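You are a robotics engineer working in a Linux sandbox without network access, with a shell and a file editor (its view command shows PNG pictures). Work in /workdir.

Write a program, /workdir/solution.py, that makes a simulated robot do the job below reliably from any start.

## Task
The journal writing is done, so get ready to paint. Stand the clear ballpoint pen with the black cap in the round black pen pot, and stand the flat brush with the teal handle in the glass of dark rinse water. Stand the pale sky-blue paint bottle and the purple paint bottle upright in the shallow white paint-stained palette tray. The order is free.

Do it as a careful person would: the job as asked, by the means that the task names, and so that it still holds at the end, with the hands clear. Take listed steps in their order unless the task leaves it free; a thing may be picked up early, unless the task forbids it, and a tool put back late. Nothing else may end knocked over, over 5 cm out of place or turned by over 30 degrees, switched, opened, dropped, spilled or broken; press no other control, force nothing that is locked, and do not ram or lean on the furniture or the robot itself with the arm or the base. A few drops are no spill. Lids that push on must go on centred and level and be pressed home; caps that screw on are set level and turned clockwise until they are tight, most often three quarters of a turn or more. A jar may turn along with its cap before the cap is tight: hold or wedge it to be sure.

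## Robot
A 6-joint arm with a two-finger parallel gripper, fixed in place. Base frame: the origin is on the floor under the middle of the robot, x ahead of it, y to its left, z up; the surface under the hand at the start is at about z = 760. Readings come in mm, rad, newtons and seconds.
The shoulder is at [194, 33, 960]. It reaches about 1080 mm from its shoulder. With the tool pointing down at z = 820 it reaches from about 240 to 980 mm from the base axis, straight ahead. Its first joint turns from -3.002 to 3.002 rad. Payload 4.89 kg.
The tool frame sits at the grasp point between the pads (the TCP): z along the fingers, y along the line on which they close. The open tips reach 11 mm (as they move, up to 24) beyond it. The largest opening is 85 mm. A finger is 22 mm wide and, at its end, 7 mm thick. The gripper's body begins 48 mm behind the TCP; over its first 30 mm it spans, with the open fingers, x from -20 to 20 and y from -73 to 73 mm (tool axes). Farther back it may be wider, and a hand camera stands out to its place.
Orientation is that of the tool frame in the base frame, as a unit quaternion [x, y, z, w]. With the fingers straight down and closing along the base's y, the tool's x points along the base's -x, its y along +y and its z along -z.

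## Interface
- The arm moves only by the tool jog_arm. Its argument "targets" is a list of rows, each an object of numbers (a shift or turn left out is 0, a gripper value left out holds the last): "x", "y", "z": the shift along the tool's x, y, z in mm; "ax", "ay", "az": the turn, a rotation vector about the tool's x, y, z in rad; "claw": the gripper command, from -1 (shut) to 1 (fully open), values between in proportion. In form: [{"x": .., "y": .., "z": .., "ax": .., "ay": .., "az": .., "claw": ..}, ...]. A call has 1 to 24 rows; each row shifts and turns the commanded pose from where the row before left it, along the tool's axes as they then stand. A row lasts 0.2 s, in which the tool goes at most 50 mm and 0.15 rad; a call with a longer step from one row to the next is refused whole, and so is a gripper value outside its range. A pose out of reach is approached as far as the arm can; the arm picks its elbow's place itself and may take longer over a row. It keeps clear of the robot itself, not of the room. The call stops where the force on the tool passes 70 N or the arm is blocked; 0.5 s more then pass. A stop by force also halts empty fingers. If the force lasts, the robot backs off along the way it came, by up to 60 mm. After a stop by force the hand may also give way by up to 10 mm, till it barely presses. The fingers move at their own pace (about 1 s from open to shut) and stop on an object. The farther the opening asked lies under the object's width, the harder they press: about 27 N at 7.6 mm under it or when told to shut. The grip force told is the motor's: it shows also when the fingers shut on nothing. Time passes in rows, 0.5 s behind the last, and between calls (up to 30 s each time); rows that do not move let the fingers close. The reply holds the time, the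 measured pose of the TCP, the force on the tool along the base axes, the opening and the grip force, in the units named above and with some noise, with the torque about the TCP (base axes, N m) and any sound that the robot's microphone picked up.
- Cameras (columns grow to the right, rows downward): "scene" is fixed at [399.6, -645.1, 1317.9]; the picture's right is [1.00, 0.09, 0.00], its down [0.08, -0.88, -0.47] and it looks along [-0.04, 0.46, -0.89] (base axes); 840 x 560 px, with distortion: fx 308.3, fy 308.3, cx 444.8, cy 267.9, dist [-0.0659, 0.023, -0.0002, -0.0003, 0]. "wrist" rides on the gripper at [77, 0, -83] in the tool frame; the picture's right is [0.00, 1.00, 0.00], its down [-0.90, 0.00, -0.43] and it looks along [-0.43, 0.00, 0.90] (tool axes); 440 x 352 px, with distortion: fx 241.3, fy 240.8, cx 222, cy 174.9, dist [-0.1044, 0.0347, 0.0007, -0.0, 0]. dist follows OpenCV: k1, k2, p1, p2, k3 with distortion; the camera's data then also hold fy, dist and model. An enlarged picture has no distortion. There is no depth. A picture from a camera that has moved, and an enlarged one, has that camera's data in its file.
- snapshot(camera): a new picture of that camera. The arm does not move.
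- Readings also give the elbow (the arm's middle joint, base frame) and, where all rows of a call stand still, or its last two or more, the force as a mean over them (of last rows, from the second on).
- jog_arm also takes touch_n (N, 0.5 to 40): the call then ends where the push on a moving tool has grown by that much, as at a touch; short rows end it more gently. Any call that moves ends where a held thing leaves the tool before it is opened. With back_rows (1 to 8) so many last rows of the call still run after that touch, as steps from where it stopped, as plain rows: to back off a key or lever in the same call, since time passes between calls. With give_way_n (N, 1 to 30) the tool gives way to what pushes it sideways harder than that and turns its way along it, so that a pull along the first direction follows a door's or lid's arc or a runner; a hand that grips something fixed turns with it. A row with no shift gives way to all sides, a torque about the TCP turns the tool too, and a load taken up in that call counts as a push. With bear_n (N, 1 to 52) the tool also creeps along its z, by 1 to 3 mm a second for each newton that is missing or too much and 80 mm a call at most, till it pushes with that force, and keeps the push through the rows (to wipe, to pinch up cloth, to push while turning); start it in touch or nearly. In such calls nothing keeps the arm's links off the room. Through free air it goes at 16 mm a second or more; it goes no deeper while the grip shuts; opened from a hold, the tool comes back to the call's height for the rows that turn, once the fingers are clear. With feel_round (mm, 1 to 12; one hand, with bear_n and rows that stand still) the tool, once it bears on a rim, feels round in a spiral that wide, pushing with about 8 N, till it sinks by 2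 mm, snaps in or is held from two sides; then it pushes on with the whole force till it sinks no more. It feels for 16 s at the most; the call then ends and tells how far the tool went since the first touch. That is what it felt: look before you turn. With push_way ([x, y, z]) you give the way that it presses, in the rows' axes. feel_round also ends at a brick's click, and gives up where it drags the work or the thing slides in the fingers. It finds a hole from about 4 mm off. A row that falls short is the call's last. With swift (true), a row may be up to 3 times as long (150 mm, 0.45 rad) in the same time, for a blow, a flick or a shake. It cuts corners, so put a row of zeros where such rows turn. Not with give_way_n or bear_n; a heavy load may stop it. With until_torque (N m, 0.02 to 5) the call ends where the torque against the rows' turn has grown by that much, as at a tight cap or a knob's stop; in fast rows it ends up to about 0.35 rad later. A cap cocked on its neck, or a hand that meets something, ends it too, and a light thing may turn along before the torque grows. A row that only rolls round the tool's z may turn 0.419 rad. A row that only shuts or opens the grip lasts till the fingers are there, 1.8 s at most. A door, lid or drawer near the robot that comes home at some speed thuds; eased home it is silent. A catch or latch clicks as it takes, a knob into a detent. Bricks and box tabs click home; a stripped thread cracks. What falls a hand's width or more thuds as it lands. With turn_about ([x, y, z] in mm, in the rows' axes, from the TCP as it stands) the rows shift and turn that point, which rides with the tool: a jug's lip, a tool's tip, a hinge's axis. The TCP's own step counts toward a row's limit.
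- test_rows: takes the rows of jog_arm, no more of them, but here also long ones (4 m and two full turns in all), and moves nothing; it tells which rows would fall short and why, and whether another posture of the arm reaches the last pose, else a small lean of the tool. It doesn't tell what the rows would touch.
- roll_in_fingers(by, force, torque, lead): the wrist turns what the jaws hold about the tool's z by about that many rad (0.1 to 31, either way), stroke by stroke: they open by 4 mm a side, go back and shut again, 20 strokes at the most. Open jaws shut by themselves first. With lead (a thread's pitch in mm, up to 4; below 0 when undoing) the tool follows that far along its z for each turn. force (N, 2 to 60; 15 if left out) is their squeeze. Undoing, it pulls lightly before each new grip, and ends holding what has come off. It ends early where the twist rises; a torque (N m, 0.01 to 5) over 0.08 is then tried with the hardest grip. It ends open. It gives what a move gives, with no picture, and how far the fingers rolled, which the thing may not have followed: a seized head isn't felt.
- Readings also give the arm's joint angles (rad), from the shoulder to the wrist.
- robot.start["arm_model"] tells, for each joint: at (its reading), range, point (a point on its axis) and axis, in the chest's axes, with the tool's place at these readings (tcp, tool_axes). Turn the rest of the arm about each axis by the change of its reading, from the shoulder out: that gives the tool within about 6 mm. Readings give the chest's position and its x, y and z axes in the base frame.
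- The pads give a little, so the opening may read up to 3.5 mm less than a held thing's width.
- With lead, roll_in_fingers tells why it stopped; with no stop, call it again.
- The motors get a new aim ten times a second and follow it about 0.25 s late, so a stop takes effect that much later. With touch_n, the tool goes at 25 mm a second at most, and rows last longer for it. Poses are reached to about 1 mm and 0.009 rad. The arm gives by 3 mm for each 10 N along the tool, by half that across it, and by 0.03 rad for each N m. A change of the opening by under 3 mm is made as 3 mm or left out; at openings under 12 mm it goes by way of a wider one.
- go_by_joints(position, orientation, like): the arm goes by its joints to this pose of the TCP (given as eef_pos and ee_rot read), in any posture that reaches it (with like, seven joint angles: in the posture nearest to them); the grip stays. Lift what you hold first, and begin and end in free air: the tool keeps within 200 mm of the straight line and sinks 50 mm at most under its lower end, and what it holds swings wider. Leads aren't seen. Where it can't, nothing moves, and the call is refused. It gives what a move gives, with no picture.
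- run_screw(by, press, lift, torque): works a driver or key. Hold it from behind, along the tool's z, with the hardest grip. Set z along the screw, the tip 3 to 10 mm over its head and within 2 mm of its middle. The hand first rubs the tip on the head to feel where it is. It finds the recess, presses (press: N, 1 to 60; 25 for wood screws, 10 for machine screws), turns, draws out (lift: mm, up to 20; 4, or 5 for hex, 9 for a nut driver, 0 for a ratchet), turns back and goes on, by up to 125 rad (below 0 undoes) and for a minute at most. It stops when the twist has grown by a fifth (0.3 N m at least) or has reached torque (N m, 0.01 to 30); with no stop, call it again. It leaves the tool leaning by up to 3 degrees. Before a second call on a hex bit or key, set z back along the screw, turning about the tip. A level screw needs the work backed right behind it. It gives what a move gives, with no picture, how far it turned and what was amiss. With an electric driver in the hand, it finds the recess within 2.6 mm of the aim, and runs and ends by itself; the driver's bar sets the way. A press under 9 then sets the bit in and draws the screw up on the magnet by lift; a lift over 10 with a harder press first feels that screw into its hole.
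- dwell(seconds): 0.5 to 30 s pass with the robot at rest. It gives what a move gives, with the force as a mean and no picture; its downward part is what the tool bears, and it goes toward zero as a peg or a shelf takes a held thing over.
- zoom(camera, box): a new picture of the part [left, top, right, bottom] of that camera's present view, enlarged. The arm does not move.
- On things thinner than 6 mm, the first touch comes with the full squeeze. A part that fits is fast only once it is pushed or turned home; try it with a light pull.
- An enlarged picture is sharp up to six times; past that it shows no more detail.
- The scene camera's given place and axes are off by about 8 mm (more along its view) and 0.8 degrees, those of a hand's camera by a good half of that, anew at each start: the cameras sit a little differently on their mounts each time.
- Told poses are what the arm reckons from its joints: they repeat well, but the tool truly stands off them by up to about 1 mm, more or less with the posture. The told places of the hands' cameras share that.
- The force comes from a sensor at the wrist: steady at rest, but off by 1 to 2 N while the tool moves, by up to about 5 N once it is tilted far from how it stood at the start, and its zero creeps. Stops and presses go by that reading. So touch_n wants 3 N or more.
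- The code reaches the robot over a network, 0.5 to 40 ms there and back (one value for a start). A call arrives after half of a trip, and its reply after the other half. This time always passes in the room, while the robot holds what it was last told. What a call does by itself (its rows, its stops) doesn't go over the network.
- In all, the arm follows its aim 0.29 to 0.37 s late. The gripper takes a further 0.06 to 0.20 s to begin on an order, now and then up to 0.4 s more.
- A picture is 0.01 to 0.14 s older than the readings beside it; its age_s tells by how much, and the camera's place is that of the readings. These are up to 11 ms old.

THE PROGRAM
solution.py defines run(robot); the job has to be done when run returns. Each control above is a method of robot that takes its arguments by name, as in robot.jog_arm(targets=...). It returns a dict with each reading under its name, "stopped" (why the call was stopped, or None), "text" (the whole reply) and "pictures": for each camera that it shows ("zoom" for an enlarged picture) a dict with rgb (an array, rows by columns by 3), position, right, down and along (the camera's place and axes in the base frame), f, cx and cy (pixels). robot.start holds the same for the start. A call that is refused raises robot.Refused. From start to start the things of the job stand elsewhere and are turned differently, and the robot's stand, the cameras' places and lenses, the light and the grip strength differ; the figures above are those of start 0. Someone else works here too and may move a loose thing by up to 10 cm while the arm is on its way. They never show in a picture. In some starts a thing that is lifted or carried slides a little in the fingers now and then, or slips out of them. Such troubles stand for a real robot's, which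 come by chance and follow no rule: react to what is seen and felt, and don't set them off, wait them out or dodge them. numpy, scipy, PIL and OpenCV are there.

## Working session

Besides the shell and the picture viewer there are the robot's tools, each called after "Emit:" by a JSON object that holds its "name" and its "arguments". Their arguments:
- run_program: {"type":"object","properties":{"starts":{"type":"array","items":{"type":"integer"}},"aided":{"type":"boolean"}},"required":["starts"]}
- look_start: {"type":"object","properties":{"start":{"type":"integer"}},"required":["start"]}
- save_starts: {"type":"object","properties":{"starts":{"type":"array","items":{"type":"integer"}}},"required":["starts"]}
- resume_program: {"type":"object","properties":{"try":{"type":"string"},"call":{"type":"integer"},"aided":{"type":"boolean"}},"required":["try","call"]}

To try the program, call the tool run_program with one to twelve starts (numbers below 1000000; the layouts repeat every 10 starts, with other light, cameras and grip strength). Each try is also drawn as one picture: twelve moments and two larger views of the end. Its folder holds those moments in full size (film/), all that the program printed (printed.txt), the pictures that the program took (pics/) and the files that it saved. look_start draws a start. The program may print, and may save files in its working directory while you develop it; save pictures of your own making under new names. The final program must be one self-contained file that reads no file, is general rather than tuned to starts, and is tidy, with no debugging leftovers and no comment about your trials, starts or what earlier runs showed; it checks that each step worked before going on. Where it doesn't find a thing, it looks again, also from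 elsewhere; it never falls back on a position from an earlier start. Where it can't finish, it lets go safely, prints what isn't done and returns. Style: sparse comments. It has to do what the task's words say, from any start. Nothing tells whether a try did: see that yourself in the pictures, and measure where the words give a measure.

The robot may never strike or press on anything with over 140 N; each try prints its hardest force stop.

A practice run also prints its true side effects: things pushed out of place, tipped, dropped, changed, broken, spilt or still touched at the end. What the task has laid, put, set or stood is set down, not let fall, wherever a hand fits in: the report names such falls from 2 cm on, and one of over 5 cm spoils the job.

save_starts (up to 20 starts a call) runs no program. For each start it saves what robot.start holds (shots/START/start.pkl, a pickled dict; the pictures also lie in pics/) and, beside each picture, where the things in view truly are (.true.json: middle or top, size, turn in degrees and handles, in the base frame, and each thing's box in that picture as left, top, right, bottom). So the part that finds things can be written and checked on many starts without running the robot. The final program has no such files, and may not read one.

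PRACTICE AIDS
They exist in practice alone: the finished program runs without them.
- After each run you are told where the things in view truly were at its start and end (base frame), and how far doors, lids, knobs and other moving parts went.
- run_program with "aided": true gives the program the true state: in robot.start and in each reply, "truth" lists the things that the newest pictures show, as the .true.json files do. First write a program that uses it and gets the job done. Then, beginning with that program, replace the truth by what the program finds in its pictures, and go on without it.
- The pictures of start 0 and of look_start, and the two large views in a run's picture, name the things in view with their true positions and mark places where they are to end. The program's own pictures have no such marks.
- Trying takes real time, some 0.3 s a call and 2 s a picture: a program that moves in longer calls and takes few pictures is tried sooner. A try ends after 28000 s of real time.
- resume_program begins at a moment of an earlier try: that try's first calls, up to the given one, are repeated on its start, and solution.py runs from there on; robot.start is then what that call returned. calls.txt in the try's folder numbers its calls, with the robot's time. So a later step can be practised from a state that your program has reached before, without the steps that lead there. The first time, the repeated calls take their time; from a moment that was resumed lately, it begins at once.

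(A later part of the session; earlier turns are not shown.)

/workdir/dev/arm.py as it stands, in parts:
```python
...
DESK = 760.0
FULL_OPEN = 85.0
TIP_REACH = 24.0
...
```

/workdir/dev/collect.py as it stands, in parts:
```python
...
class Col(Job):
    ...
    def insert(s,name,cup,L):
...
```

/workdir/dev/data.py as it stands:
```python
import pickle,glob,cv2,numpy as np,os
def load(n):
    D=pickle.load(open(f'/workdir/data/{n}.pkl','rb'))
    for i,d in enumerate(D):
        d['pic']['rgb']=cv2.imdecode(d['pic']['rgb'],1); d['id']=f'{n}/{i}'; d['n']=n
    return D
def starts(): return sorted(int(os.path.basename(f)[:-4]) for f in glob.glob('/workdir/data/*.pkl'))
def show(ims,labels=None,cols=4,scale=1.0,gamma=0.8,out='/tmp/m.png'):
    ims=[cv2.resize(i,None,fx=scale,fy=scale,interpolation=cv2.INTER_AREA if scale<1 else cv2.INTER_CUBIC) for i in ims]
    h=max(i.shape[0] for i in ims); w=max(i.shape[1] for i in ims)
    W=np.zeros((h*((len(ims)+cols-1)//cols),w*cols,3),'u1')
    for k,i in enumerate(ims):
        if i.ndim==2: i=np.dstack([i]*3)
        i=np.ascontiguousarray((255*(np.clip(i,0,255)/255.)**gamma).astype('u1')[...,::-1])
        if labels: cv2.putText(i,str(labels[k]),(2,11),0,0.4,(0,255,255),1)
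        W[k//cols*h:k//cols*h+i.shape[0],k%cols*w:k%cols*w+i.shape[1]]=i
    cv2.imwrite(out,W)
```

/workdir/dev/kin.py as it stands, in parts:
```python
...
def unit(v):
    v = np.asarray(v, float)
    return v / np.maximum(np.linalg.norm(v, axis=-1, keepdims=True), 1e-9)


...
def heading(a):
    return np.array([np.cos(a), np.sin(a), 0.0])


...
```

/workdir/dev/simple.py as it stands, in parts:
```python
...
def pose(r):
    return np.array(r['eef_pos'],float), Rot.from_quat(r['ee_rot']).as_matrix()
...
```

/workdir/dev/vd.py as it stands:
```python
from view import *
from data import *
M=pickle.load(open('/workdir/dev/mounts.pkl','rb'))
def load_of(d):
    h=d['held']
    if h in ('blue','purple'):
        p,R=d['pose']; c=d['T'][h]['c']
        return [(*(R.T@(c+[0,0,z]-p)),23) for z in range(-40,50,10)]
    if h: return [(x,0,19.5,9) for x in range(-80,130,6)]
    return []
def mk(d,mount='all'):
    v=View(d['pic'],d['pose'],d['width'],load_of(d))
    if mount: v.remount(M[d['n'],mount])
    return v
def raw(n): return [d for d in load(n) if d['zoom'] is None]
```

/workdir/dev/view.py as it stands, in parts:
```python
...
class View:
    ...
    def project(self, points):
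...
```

View /tmp/m.png

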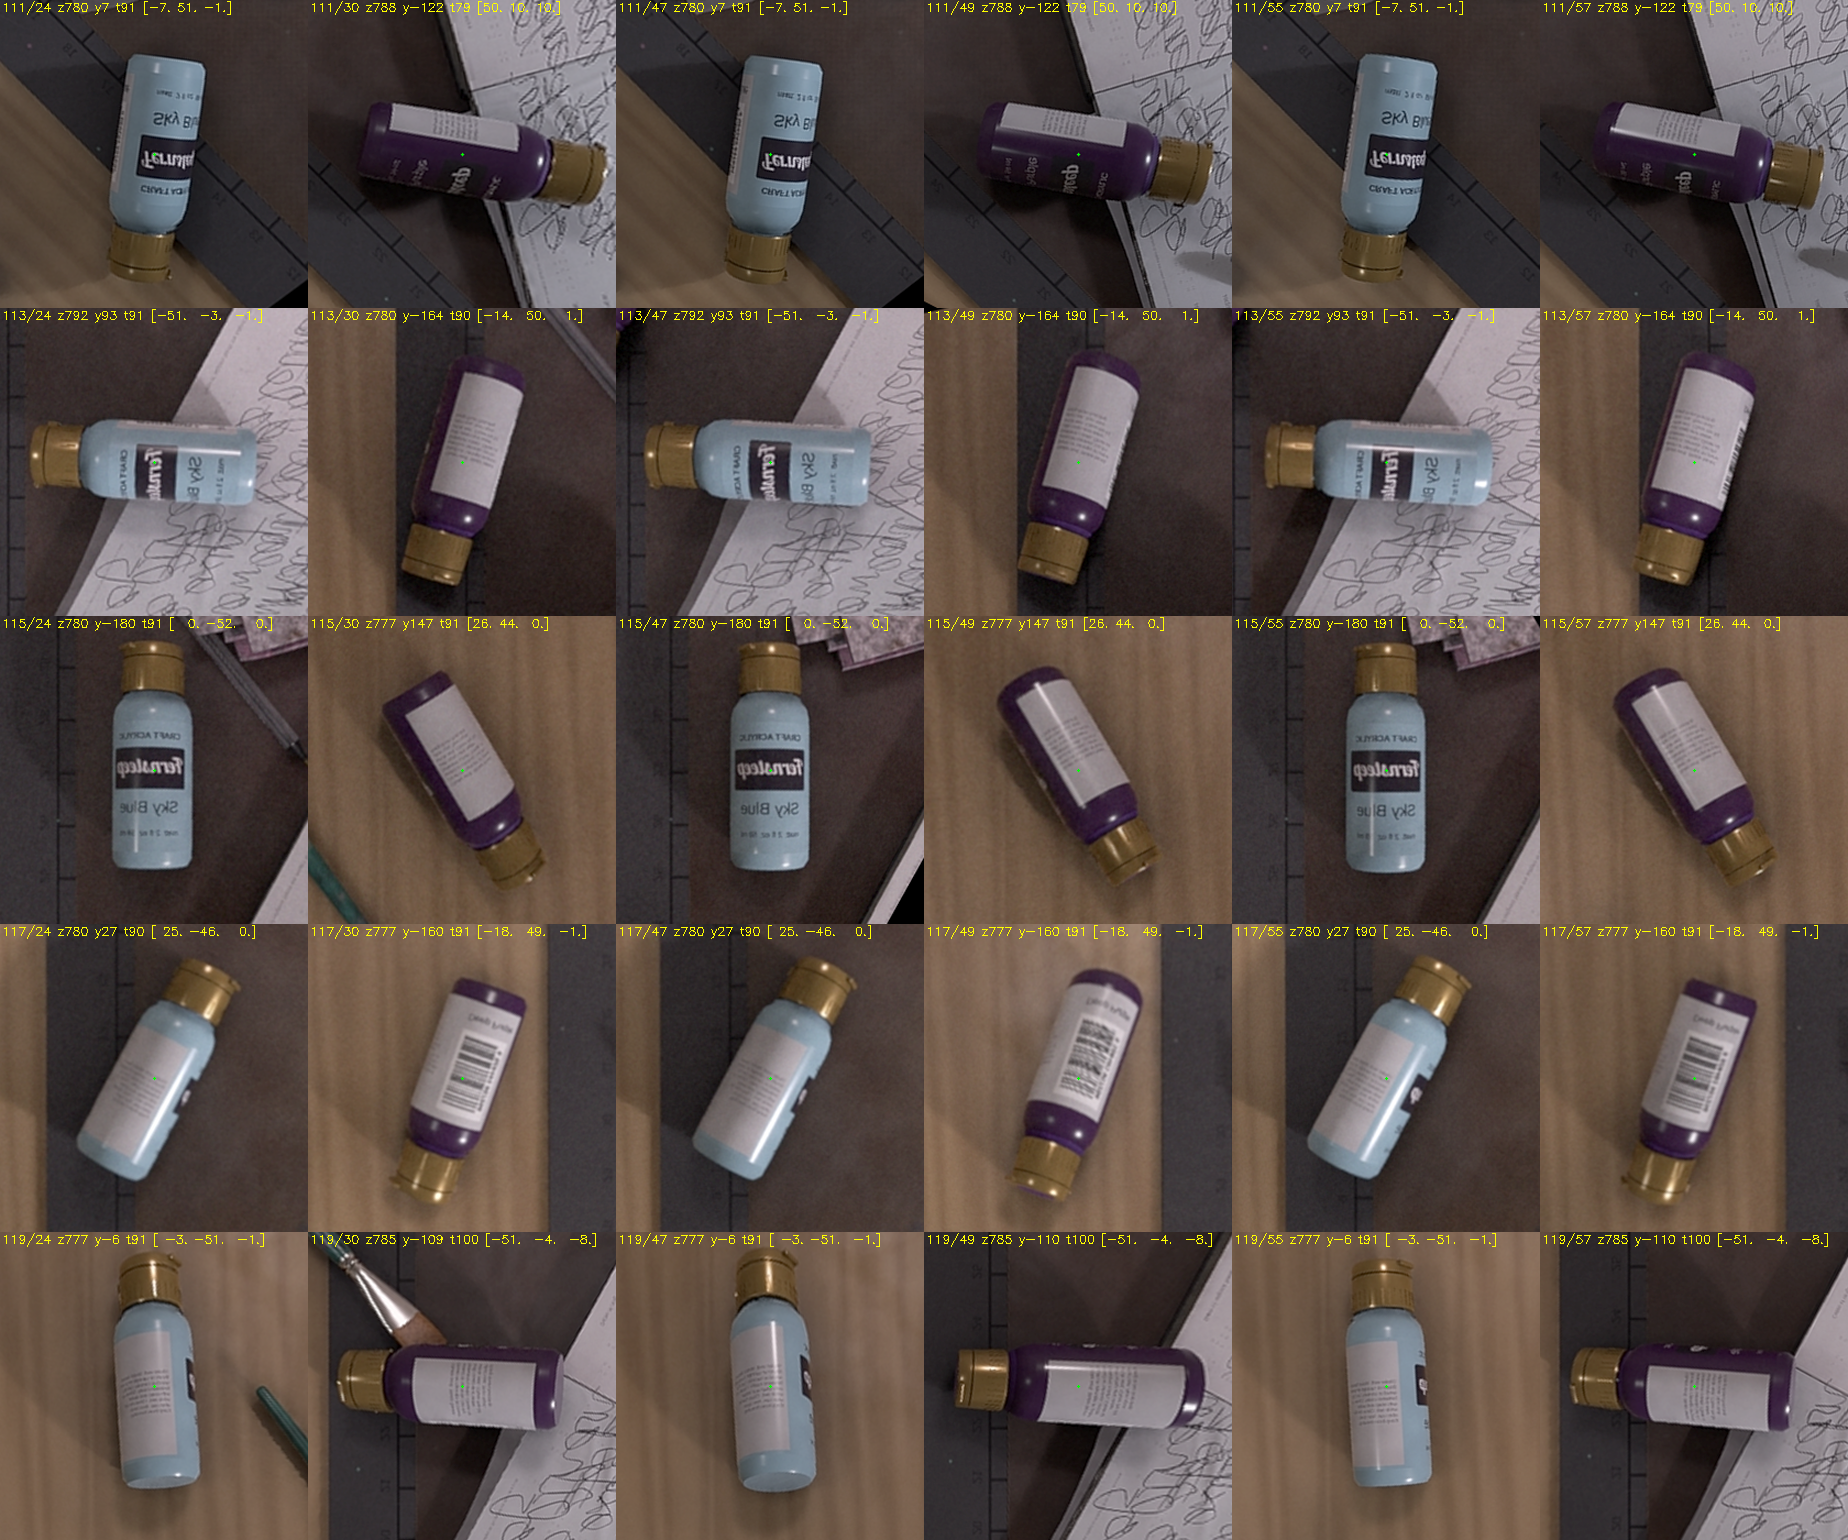

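```bash
cd /workdir/dev; cat > /tmp/c.py <<'E'
import sys,time; sys.path.insert(0,'/workdir/dev')
from vd import *
ims=[];L=[]
for n in starts():
  for d in raw(n):
    for b in ('ballpoint pen','flat brush'):
      if (d['tag']=='look1:'+b and d['T'][b]['c'][2]<790) or (d['tag']=='look:'+b and n<105):
        v=mk(d); t=d['T'][b]; u=heading(t['yaw']) if b=='flat brush' else unit((t['c']-d['T']['pen cap']['c'])*[1,1,0]); w=np.cross(UP,u)
        X,Y=np.meshgrid(np.arange(-120,120,.4),np.arange(-22,22,.4)); P=t['c']+X[...,None]*u+Y[...,None]*w
        im=cv2.remap(v.rgb,v.project(P).astype('f4'),None,cv2.INTER_CUBIC)
        for s in range(0,600,25): im[-(8 if s%125==50 else 4):,s]=(0,255,0)
        ims.append(im); L.append(f"{d['id']} z{t['c'][2]:.0f}")
show(ims,L,3,1,0.7)
E
python3 /tmp/c.py
```

```text
(no output)
```

View /tmp/m.png

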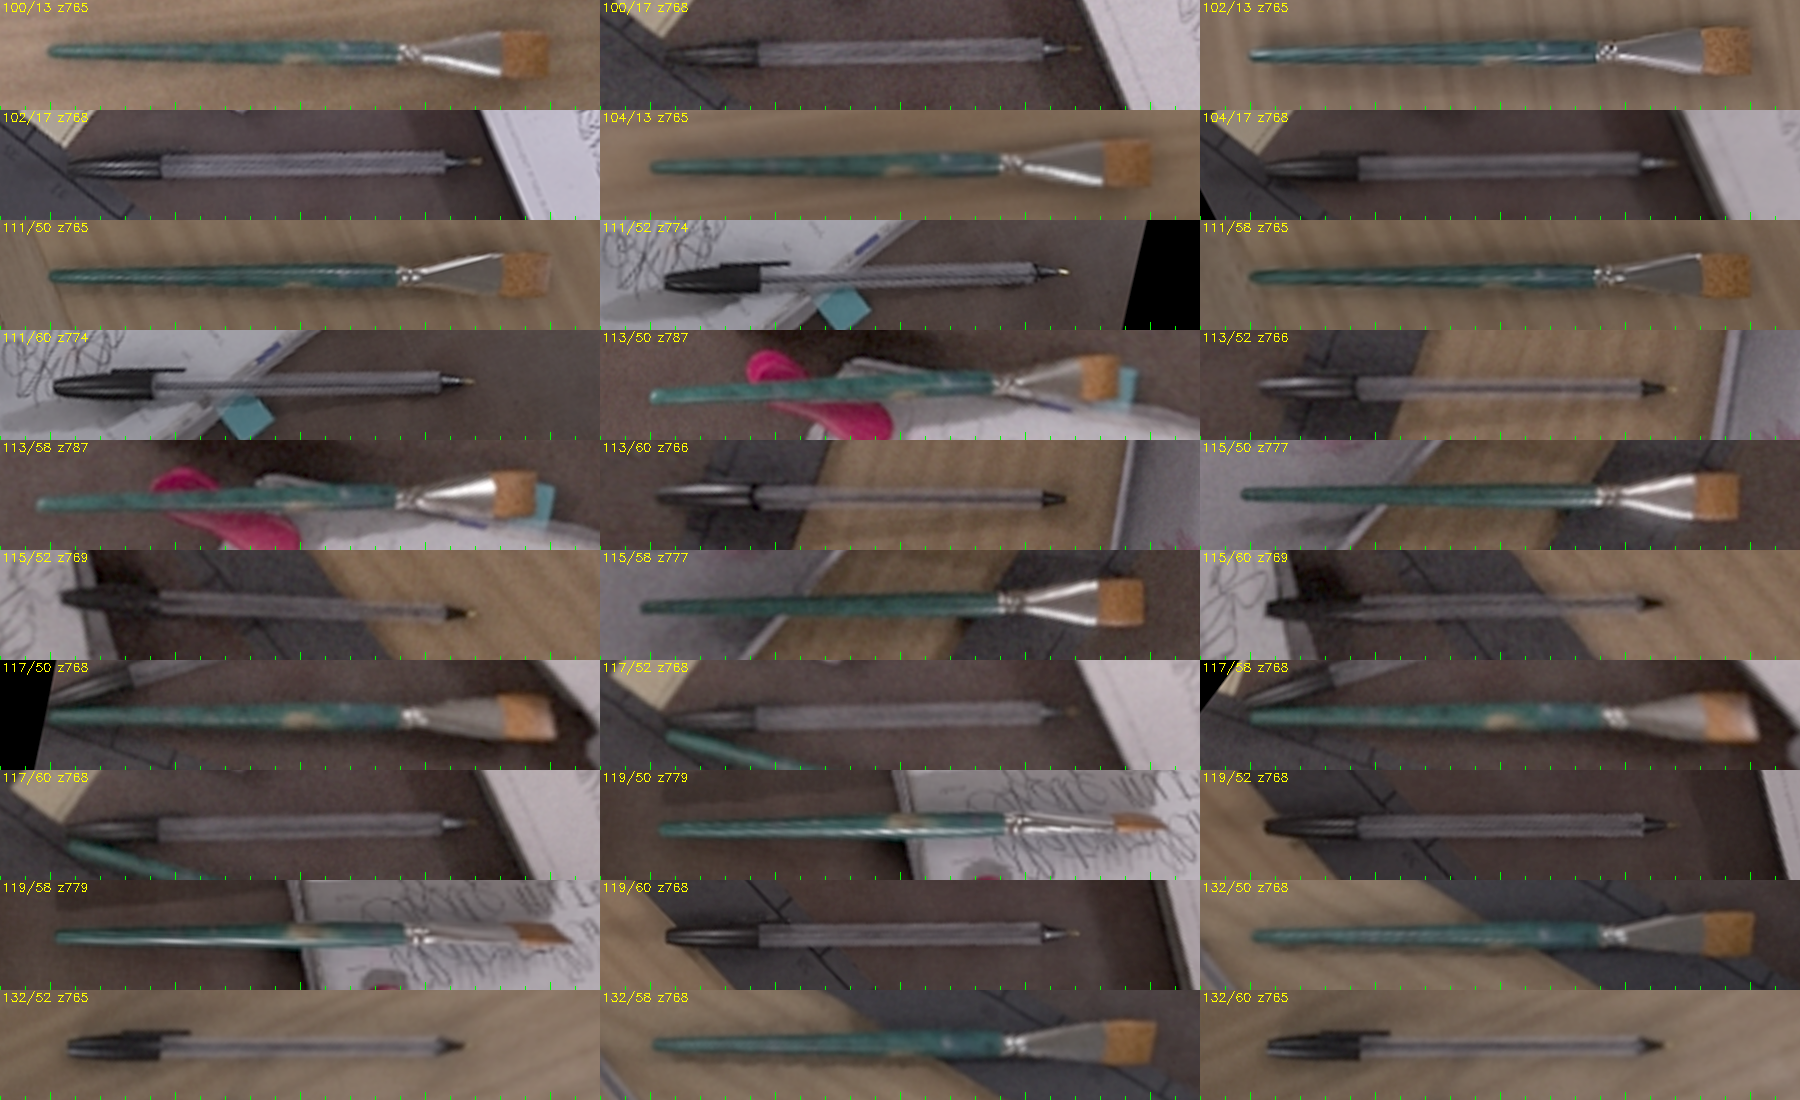

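```bash
cd /workdir/dev; cat > view.py <<'E'
from arm import *
import cv2


def hand_outline(width):
    """Balls (x, y, z, radius in tool axes) that cover what the hand hides from its camera."""
    h = width / 2
    end = TIP_REACH - 13 * (width / FULL_OPEN) ** 2.5
    pads = [(x, s * (h + 4), end - back, 6) for s in (-1, 1) for x in (-7, 0, 7) for back in range(3, 40, 5)]
    links = [(x, s * y, z, r) for s in (-1, 1) for x, y, z, r in (
        (5, h + 9, end - 42, 13), (5, h + 15, end - 52, 16), (5, 0.6 * h + 30, -50, 20), (5, 0.5 * h + 12, -55, 16))]
    return pads + links + [(3, y, -71, 27) for y in (-18, 0, 18)]


class View:
    """An undistorted picture of the hand camera, its colours as log brightness, redness and yellowness."""

    def __init__(self, picture, pose, width, load=()):
        pad = 24
        h, w = picture['rgb'].shape[:2]
        lens = np.array([[picture['f'], 0, picture['cx']], [0, picture.get('fy', picture['f']), picture['cy']], [0, 0, 1]])
        self.lens = lens + [[0, 0, pad], [0, 0, pad], [0, 0, 0]]
        u, v = cv2.initUndistortRectifyMap(lens, np.array(picture.get('dist', np.zeros(5)), float), None, self.lens,
                                           (w + 2 * pad, h + 2 * pad), cv2.CV_32FC1)
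        self.inside = (u > 0) & (u < w - 1) & (v > 0) & (v < h - 1)
        rgb = cv2.remap(picture['rgb'], u, v, cv2.INTER_CUBIC, borderMode=cv2.BORDER_REPLICATE)
        self.rgb = rgb
        r, g, b = np.log(cv2.GaussianBlur(rgb.astype(np.float32), (0, 0), 0.7) + 8).transpose(2, 0, 1)
        self.whole = np.dstack([(r + g + b) / 3, r - g, g - b])
        self.told = np.array([picture[k] for k in ('right', 'down', 'along')]), np.array(picture['position'])
        self.pose, self.hidden = pose, np.array([*hand_outline(width), *load])
        self.remount(np.zeros(6))

    def remount(self, mount):
        """Applies a correction (shift, turn) to the told place of the camera."""
        axes, position = self.told
        self.axes = Rot.from_rotvec(mount[3:]).as_matrix() @ axes
        self.position = position + mount[:3] @ axes
        h, w = self.inside.shape
        rays = self.rays(np.stack(np.meshgrid(np.arange(0, w, 4) + 1.5, np.arange(0, h, 4) + 1.5), -1)) @ self.axes
        balls = self.pose[0] + self.hidden[:, :3] @ self.pose[1].T - self.position
        clear = (rays @ balls.T < np.sqrt(np.maximum(np.sum(balls ** 2, 1) - self.hidden[:, 3] ** 2, 0))).all(-1)
        self.free = self.inside & (cv2.resize(clear.astype(np.float32), (w, h)) > 0.8)
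        self.colours = np.where(self.free[..., None], self.whole, np.float32('nan'))

    def rays(self, pixels):
        """Directions in the camera's axes."""
        return unit(np.concatenate([pixels, np.ones_like(pixels[..., :1])], -1) @ np.linalg.inv(self.lens).T)

    def project(self, points):
        q = (points - self.position).reshape(-1, 3).astype(np.float32) @ (self.lens @ self.axes).T.astype(np.float32)
        return (q[:, :2] / np.maximum(q[:, 2:], 1)).reshape(*points.shape[:-1], 2)

    def sample(self, points):
        """Colours at points in the room, channel first; NaN where out of sight."""
        pixels = self.project(points).reshape(len(points), -1, 2)
        colours = cv2.remap(self.colours, pixels, None, cv2.INTER_LINEAR, borderValue=(np.nan,) * 3)
        return np.moveaxis(colours, -1, 0).reshape(3, *points.shape[:-1])
E
cat > calib.py <<'E'
from view import *
from scipy.optimize import least_squares


def ray_pass(origin_a, a, origin_b, b):
    """For pairs of rays: the angle by which they miss each other, and the point where they come nearest."""
    gap, normal = origin_b - origin_a, np.cross(a, b)
    size = np.maximum(np.sum(normal ** 2, -1), 1e-6)
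    s, t = (np.sum(np.cross(gap, v) * normal, -1) / size for v in (b, a))
    return np.sum(gap * unit(normal), -1) / np.maximum(np.hypot(s, t), 1), origin_a + s[:, None] * a


class Mount:
    """Works out how the hand camera truly sits from features that two pictures share."""
    SPREAD = np.array([4, 4, 4, 0.006, 0.006, 0.006])

    def __init__(self):
        self.correction = np.zeros(6)
        self.marks, self.pairs = [], []

    def add(self, view):
        grey = cv2.normalize(view.whole[..., 0], None, 0, 255, cv2.NORM_MINMAX, cv2.CV_8U)
        mask = cv2.erode(view.free.astype(np.uint8), np.ones((13, 13)))
        keys, looks = cv2.SIFT_create(700, contrastThreshold=0.02).detectAndCompute(grey, mask)
        if len(keys) < 10:
            return
        rays = view.rays(np.array([key.pt for key in keys]) - 0.25)
        axes, at = view.told
        for (old_axes, old_at), old_rays, old_looks in self.marks:
            matches = cv2.BFMatcher().knnMatch(looks, old_looks, k=2)
            found = [(m.queryIdx, m.trainIdx) for m, n in matches if m.distance < 0.8 * n.distance]
            i, j = np.array(found, int).reshape(-1, 2).T
            a, b = rays[i] @ axes, old_rays[j] @ old_axes
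            miss, point = ray_pass(at, a, old_at, b)
            good = (np.abs(miss) < 0.06) & (np.abs(point[:, 2] - DESK - 30) < 90) & (np.sum(a * b, 1) < 0.99)
            if good.sum() >= 5:
                picks = np.flatnonzero(good)[::1 + good.sum() // 40]
                self.pairs += [[(*axes, at, rays[i[k]]), (*old_axes, old_at, old_rays[j[k]])] for k in picks]
        self.marks.append((view.told, rays, looks))

    def solve(self):
        if len(self.pairs) < 30:
            return
        sides = np.array(self.pairs).transpose(1, 0, 2, 3)

        def errors(scaled):
            shift, turn = np.split(scaled * self.SPREAD, 2)
            lines = [v for s in sides for v in (
                s[:, 3] + shift @ s[:, :3], np.einsum('ni,nij->nj', Rot.from_rotvec(-turn).apply(s[:, 4]), s[:, :3]))]
            return np.r_[0.5 * scaled, ray_pass(*lines)[0] / 0.003]

        self.correction = least_squares(errors, self.correction / self.SPREAD, loss='soft_l1').x * self.SPREAD
E
cat > /tmp/c.py <<'E'
import sys,time; sys.path.insert(0,'/workdir/dev')
from vd import *
from calib import *
M={}
for n in starts():
  D=raw(n); m=Mount()
  for name,S in (('survey',[d for d in D if d['tag']=='survey0']),('+looks',[d for d in D if d['tag'].startswith('look:')]),('all',[d for d in D if d['tag'][:5] in('look1','pre:b','pre:p','pre:f') or d['tag']=='survey1'])):
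    t=time.time()
    for d in S: m.add(mk(d,None))
    m.solve(); c=m.correction
    print(n,name,len(m.pairs),c[:3].round(1),np.degrees(c[3:]).round(2),round(time.time()-t,1),end=' | ')
    M[n,name]=c
  print()
pickle.dump(M,open('/workdir/dev/mounts.pkl','wb'))
E
python3 /tmp/c.py
```

```text
100 survey 102 [ 1.   1.7 -2.6] [-0.17 -0.03  0.46] 0.7 | 100 +looks 433 [-1.1  6.4  0.2] [-0.09 -0.13  0.39] 0.7 | 100 all 2436 [-1.1  6.1  0.7] [-0.06 -0.14  0.37] 2.0 | 
102 survey 99 [-6.1 -2.  -8. ] [ 0.37 -0.   -0.3 ] 0.5 | 102 +looks 392 [-1.3  1.1 -9.4] [ 0.09  0.31 -0.09] 0.5 | 102 all 1499 [ -2.8   2.6 -10.8] [-0.03  0.03 -0.14] 1.9 | 
104 survey 160 [-2.8 -5.  -0.1] [ 0.21  0.17 -0.46] 0.5 | 104 +looks 450 [-2.  -8.6  2.4] [ 0.39  0.11 -0.4 ] 0.6 | 104 all 2155 [-1.5 -6.9  1.1] [ 0.24  0.14 -0.41] 2.6 | 
106 survey 123 [-0.8 -0.1  4.8] [ 0.09 -0.04 -0.39] 0.7 | 106 +looks 504 [-0.2  0.2  6.3] [ 0.26  0.11 -0.38] 0.7 | 106 all 2322 [-0.4  0.1  6.1] [ 0.27  0.08 -0.36] 3.0 | 
108 survey 151 [-1.1  1.4 -1.3] [-0.32  0.29  0.08] 0.7 | 108 +looks 443 [ 0.2  3.  -4. ] [-0.58  0.31  0.18] 0.7 | 108 all 2217 [ 0.7  3.9 -4.9] [-0.63  0.41  0.25] 3.1 | 
111 survey 168 [-1.6  2.4 -6.7] [0.01 0.36 0.07] 0.7 | 111 +looks 659 [-2.1  2.1 -3.5] [0.23 0.33 0.06] 0.8 | 111 all 3363 [-1.7  0.9 -2.8] [0.35 0.36 0.08] 4.0 | 
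113 survey 123 [-0.3 -1.8 -1.4] [ 0.03 -0.08  0.38] 0.7 | 113 +looks 427 [ 1.7 -2.1 -2.6] [-0.14 -0.06  0.5 ] 0.8 | 113 all 3083 [ 1.  -1.5 -3.7] [-0.16 -0.18  0.48] 3.4 | 
115 survey 59 [-0.9  4.8 -2.1] [-0.12 -0.55  0.09] 0.6 | 115 +looks 364 [-1.   5.3  0. ] [ 0.01 -0.42  0.11] 0.6 | 115 all 2411 [-0.2  5.3 -0.2] [ 0.01 -0.35  0.15] 3.1 | 
117 survey 86 [ 0.3 -3.3  0.5] [ 0.54 -0.07 -0.02] 0.7 | 117 +looks 341 [ 1.1 -2.1 -7.4] [ 0.05 -0.08  0.02] 0.7 | 117 all 3397 [ 0.5 -3.1 -5.6] [ 0.11 -0.16 -0.02] 3.7 | 
119 survey 89 [-3.6 -2.5  6.3] [-0.38 -0.24  0.56] 0.8 | 119 +looks 394 [-1.  -0.7  5. ] [-0.46 -0.14  0.68] 0.8 | 119 all 3460 [-1.7  0.1  5.5] [-0.57 -0.27  0.7 ] 4.6 | 
123 survey 105 [-2.   7.6 -0.2] [ 0.7  -0.14 -0.22] 0.7 | 123 +looks 371 [  1.1   5.5 -11. ] [ 0.1  -0.05 -0.1 ] 0.8 | 123 all 1610 [  1.6   6.6 -10.6] [-0.04  0.06 -0.09] 3.0 | 
132 survey 95 [-0.6 -2.5 -0.2] [0.24 0.34 0.2 ] 0.8 | 132 +looks 377 [ 3.4 -0.3 -4.3] [0.01 0.64 0.33] 0.8 | 132 all 3504 [ 0.3 -0.6 -2.7] [0.03 0.24 0.28] 3.5 | 
```

```bash
cd /workdir/dev; cat > /tmp/d.py <<'E'
import sys,time; sys.path.insert(0,'/workdir/dev')
from vd import *
ims=[];L=[]
for n in (100,104,108,123):
  for d in raw(n):
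    if d['tag'] in ('look:rinse glass','over:rinse glass','left:rinse glass','look:pen pot','over:pen pot','left:pen pot') or (d['tag'] in('in:rinse glass','in:pen pot') and L[-1].find('in:')<0):
        ims.append(d['pic']['rgb']); L.append(d['id']+d['tag'])
show(ims,L,8,0.55,0.7)
E
python3 /tmp/d.py
```

```text
(no output)
```

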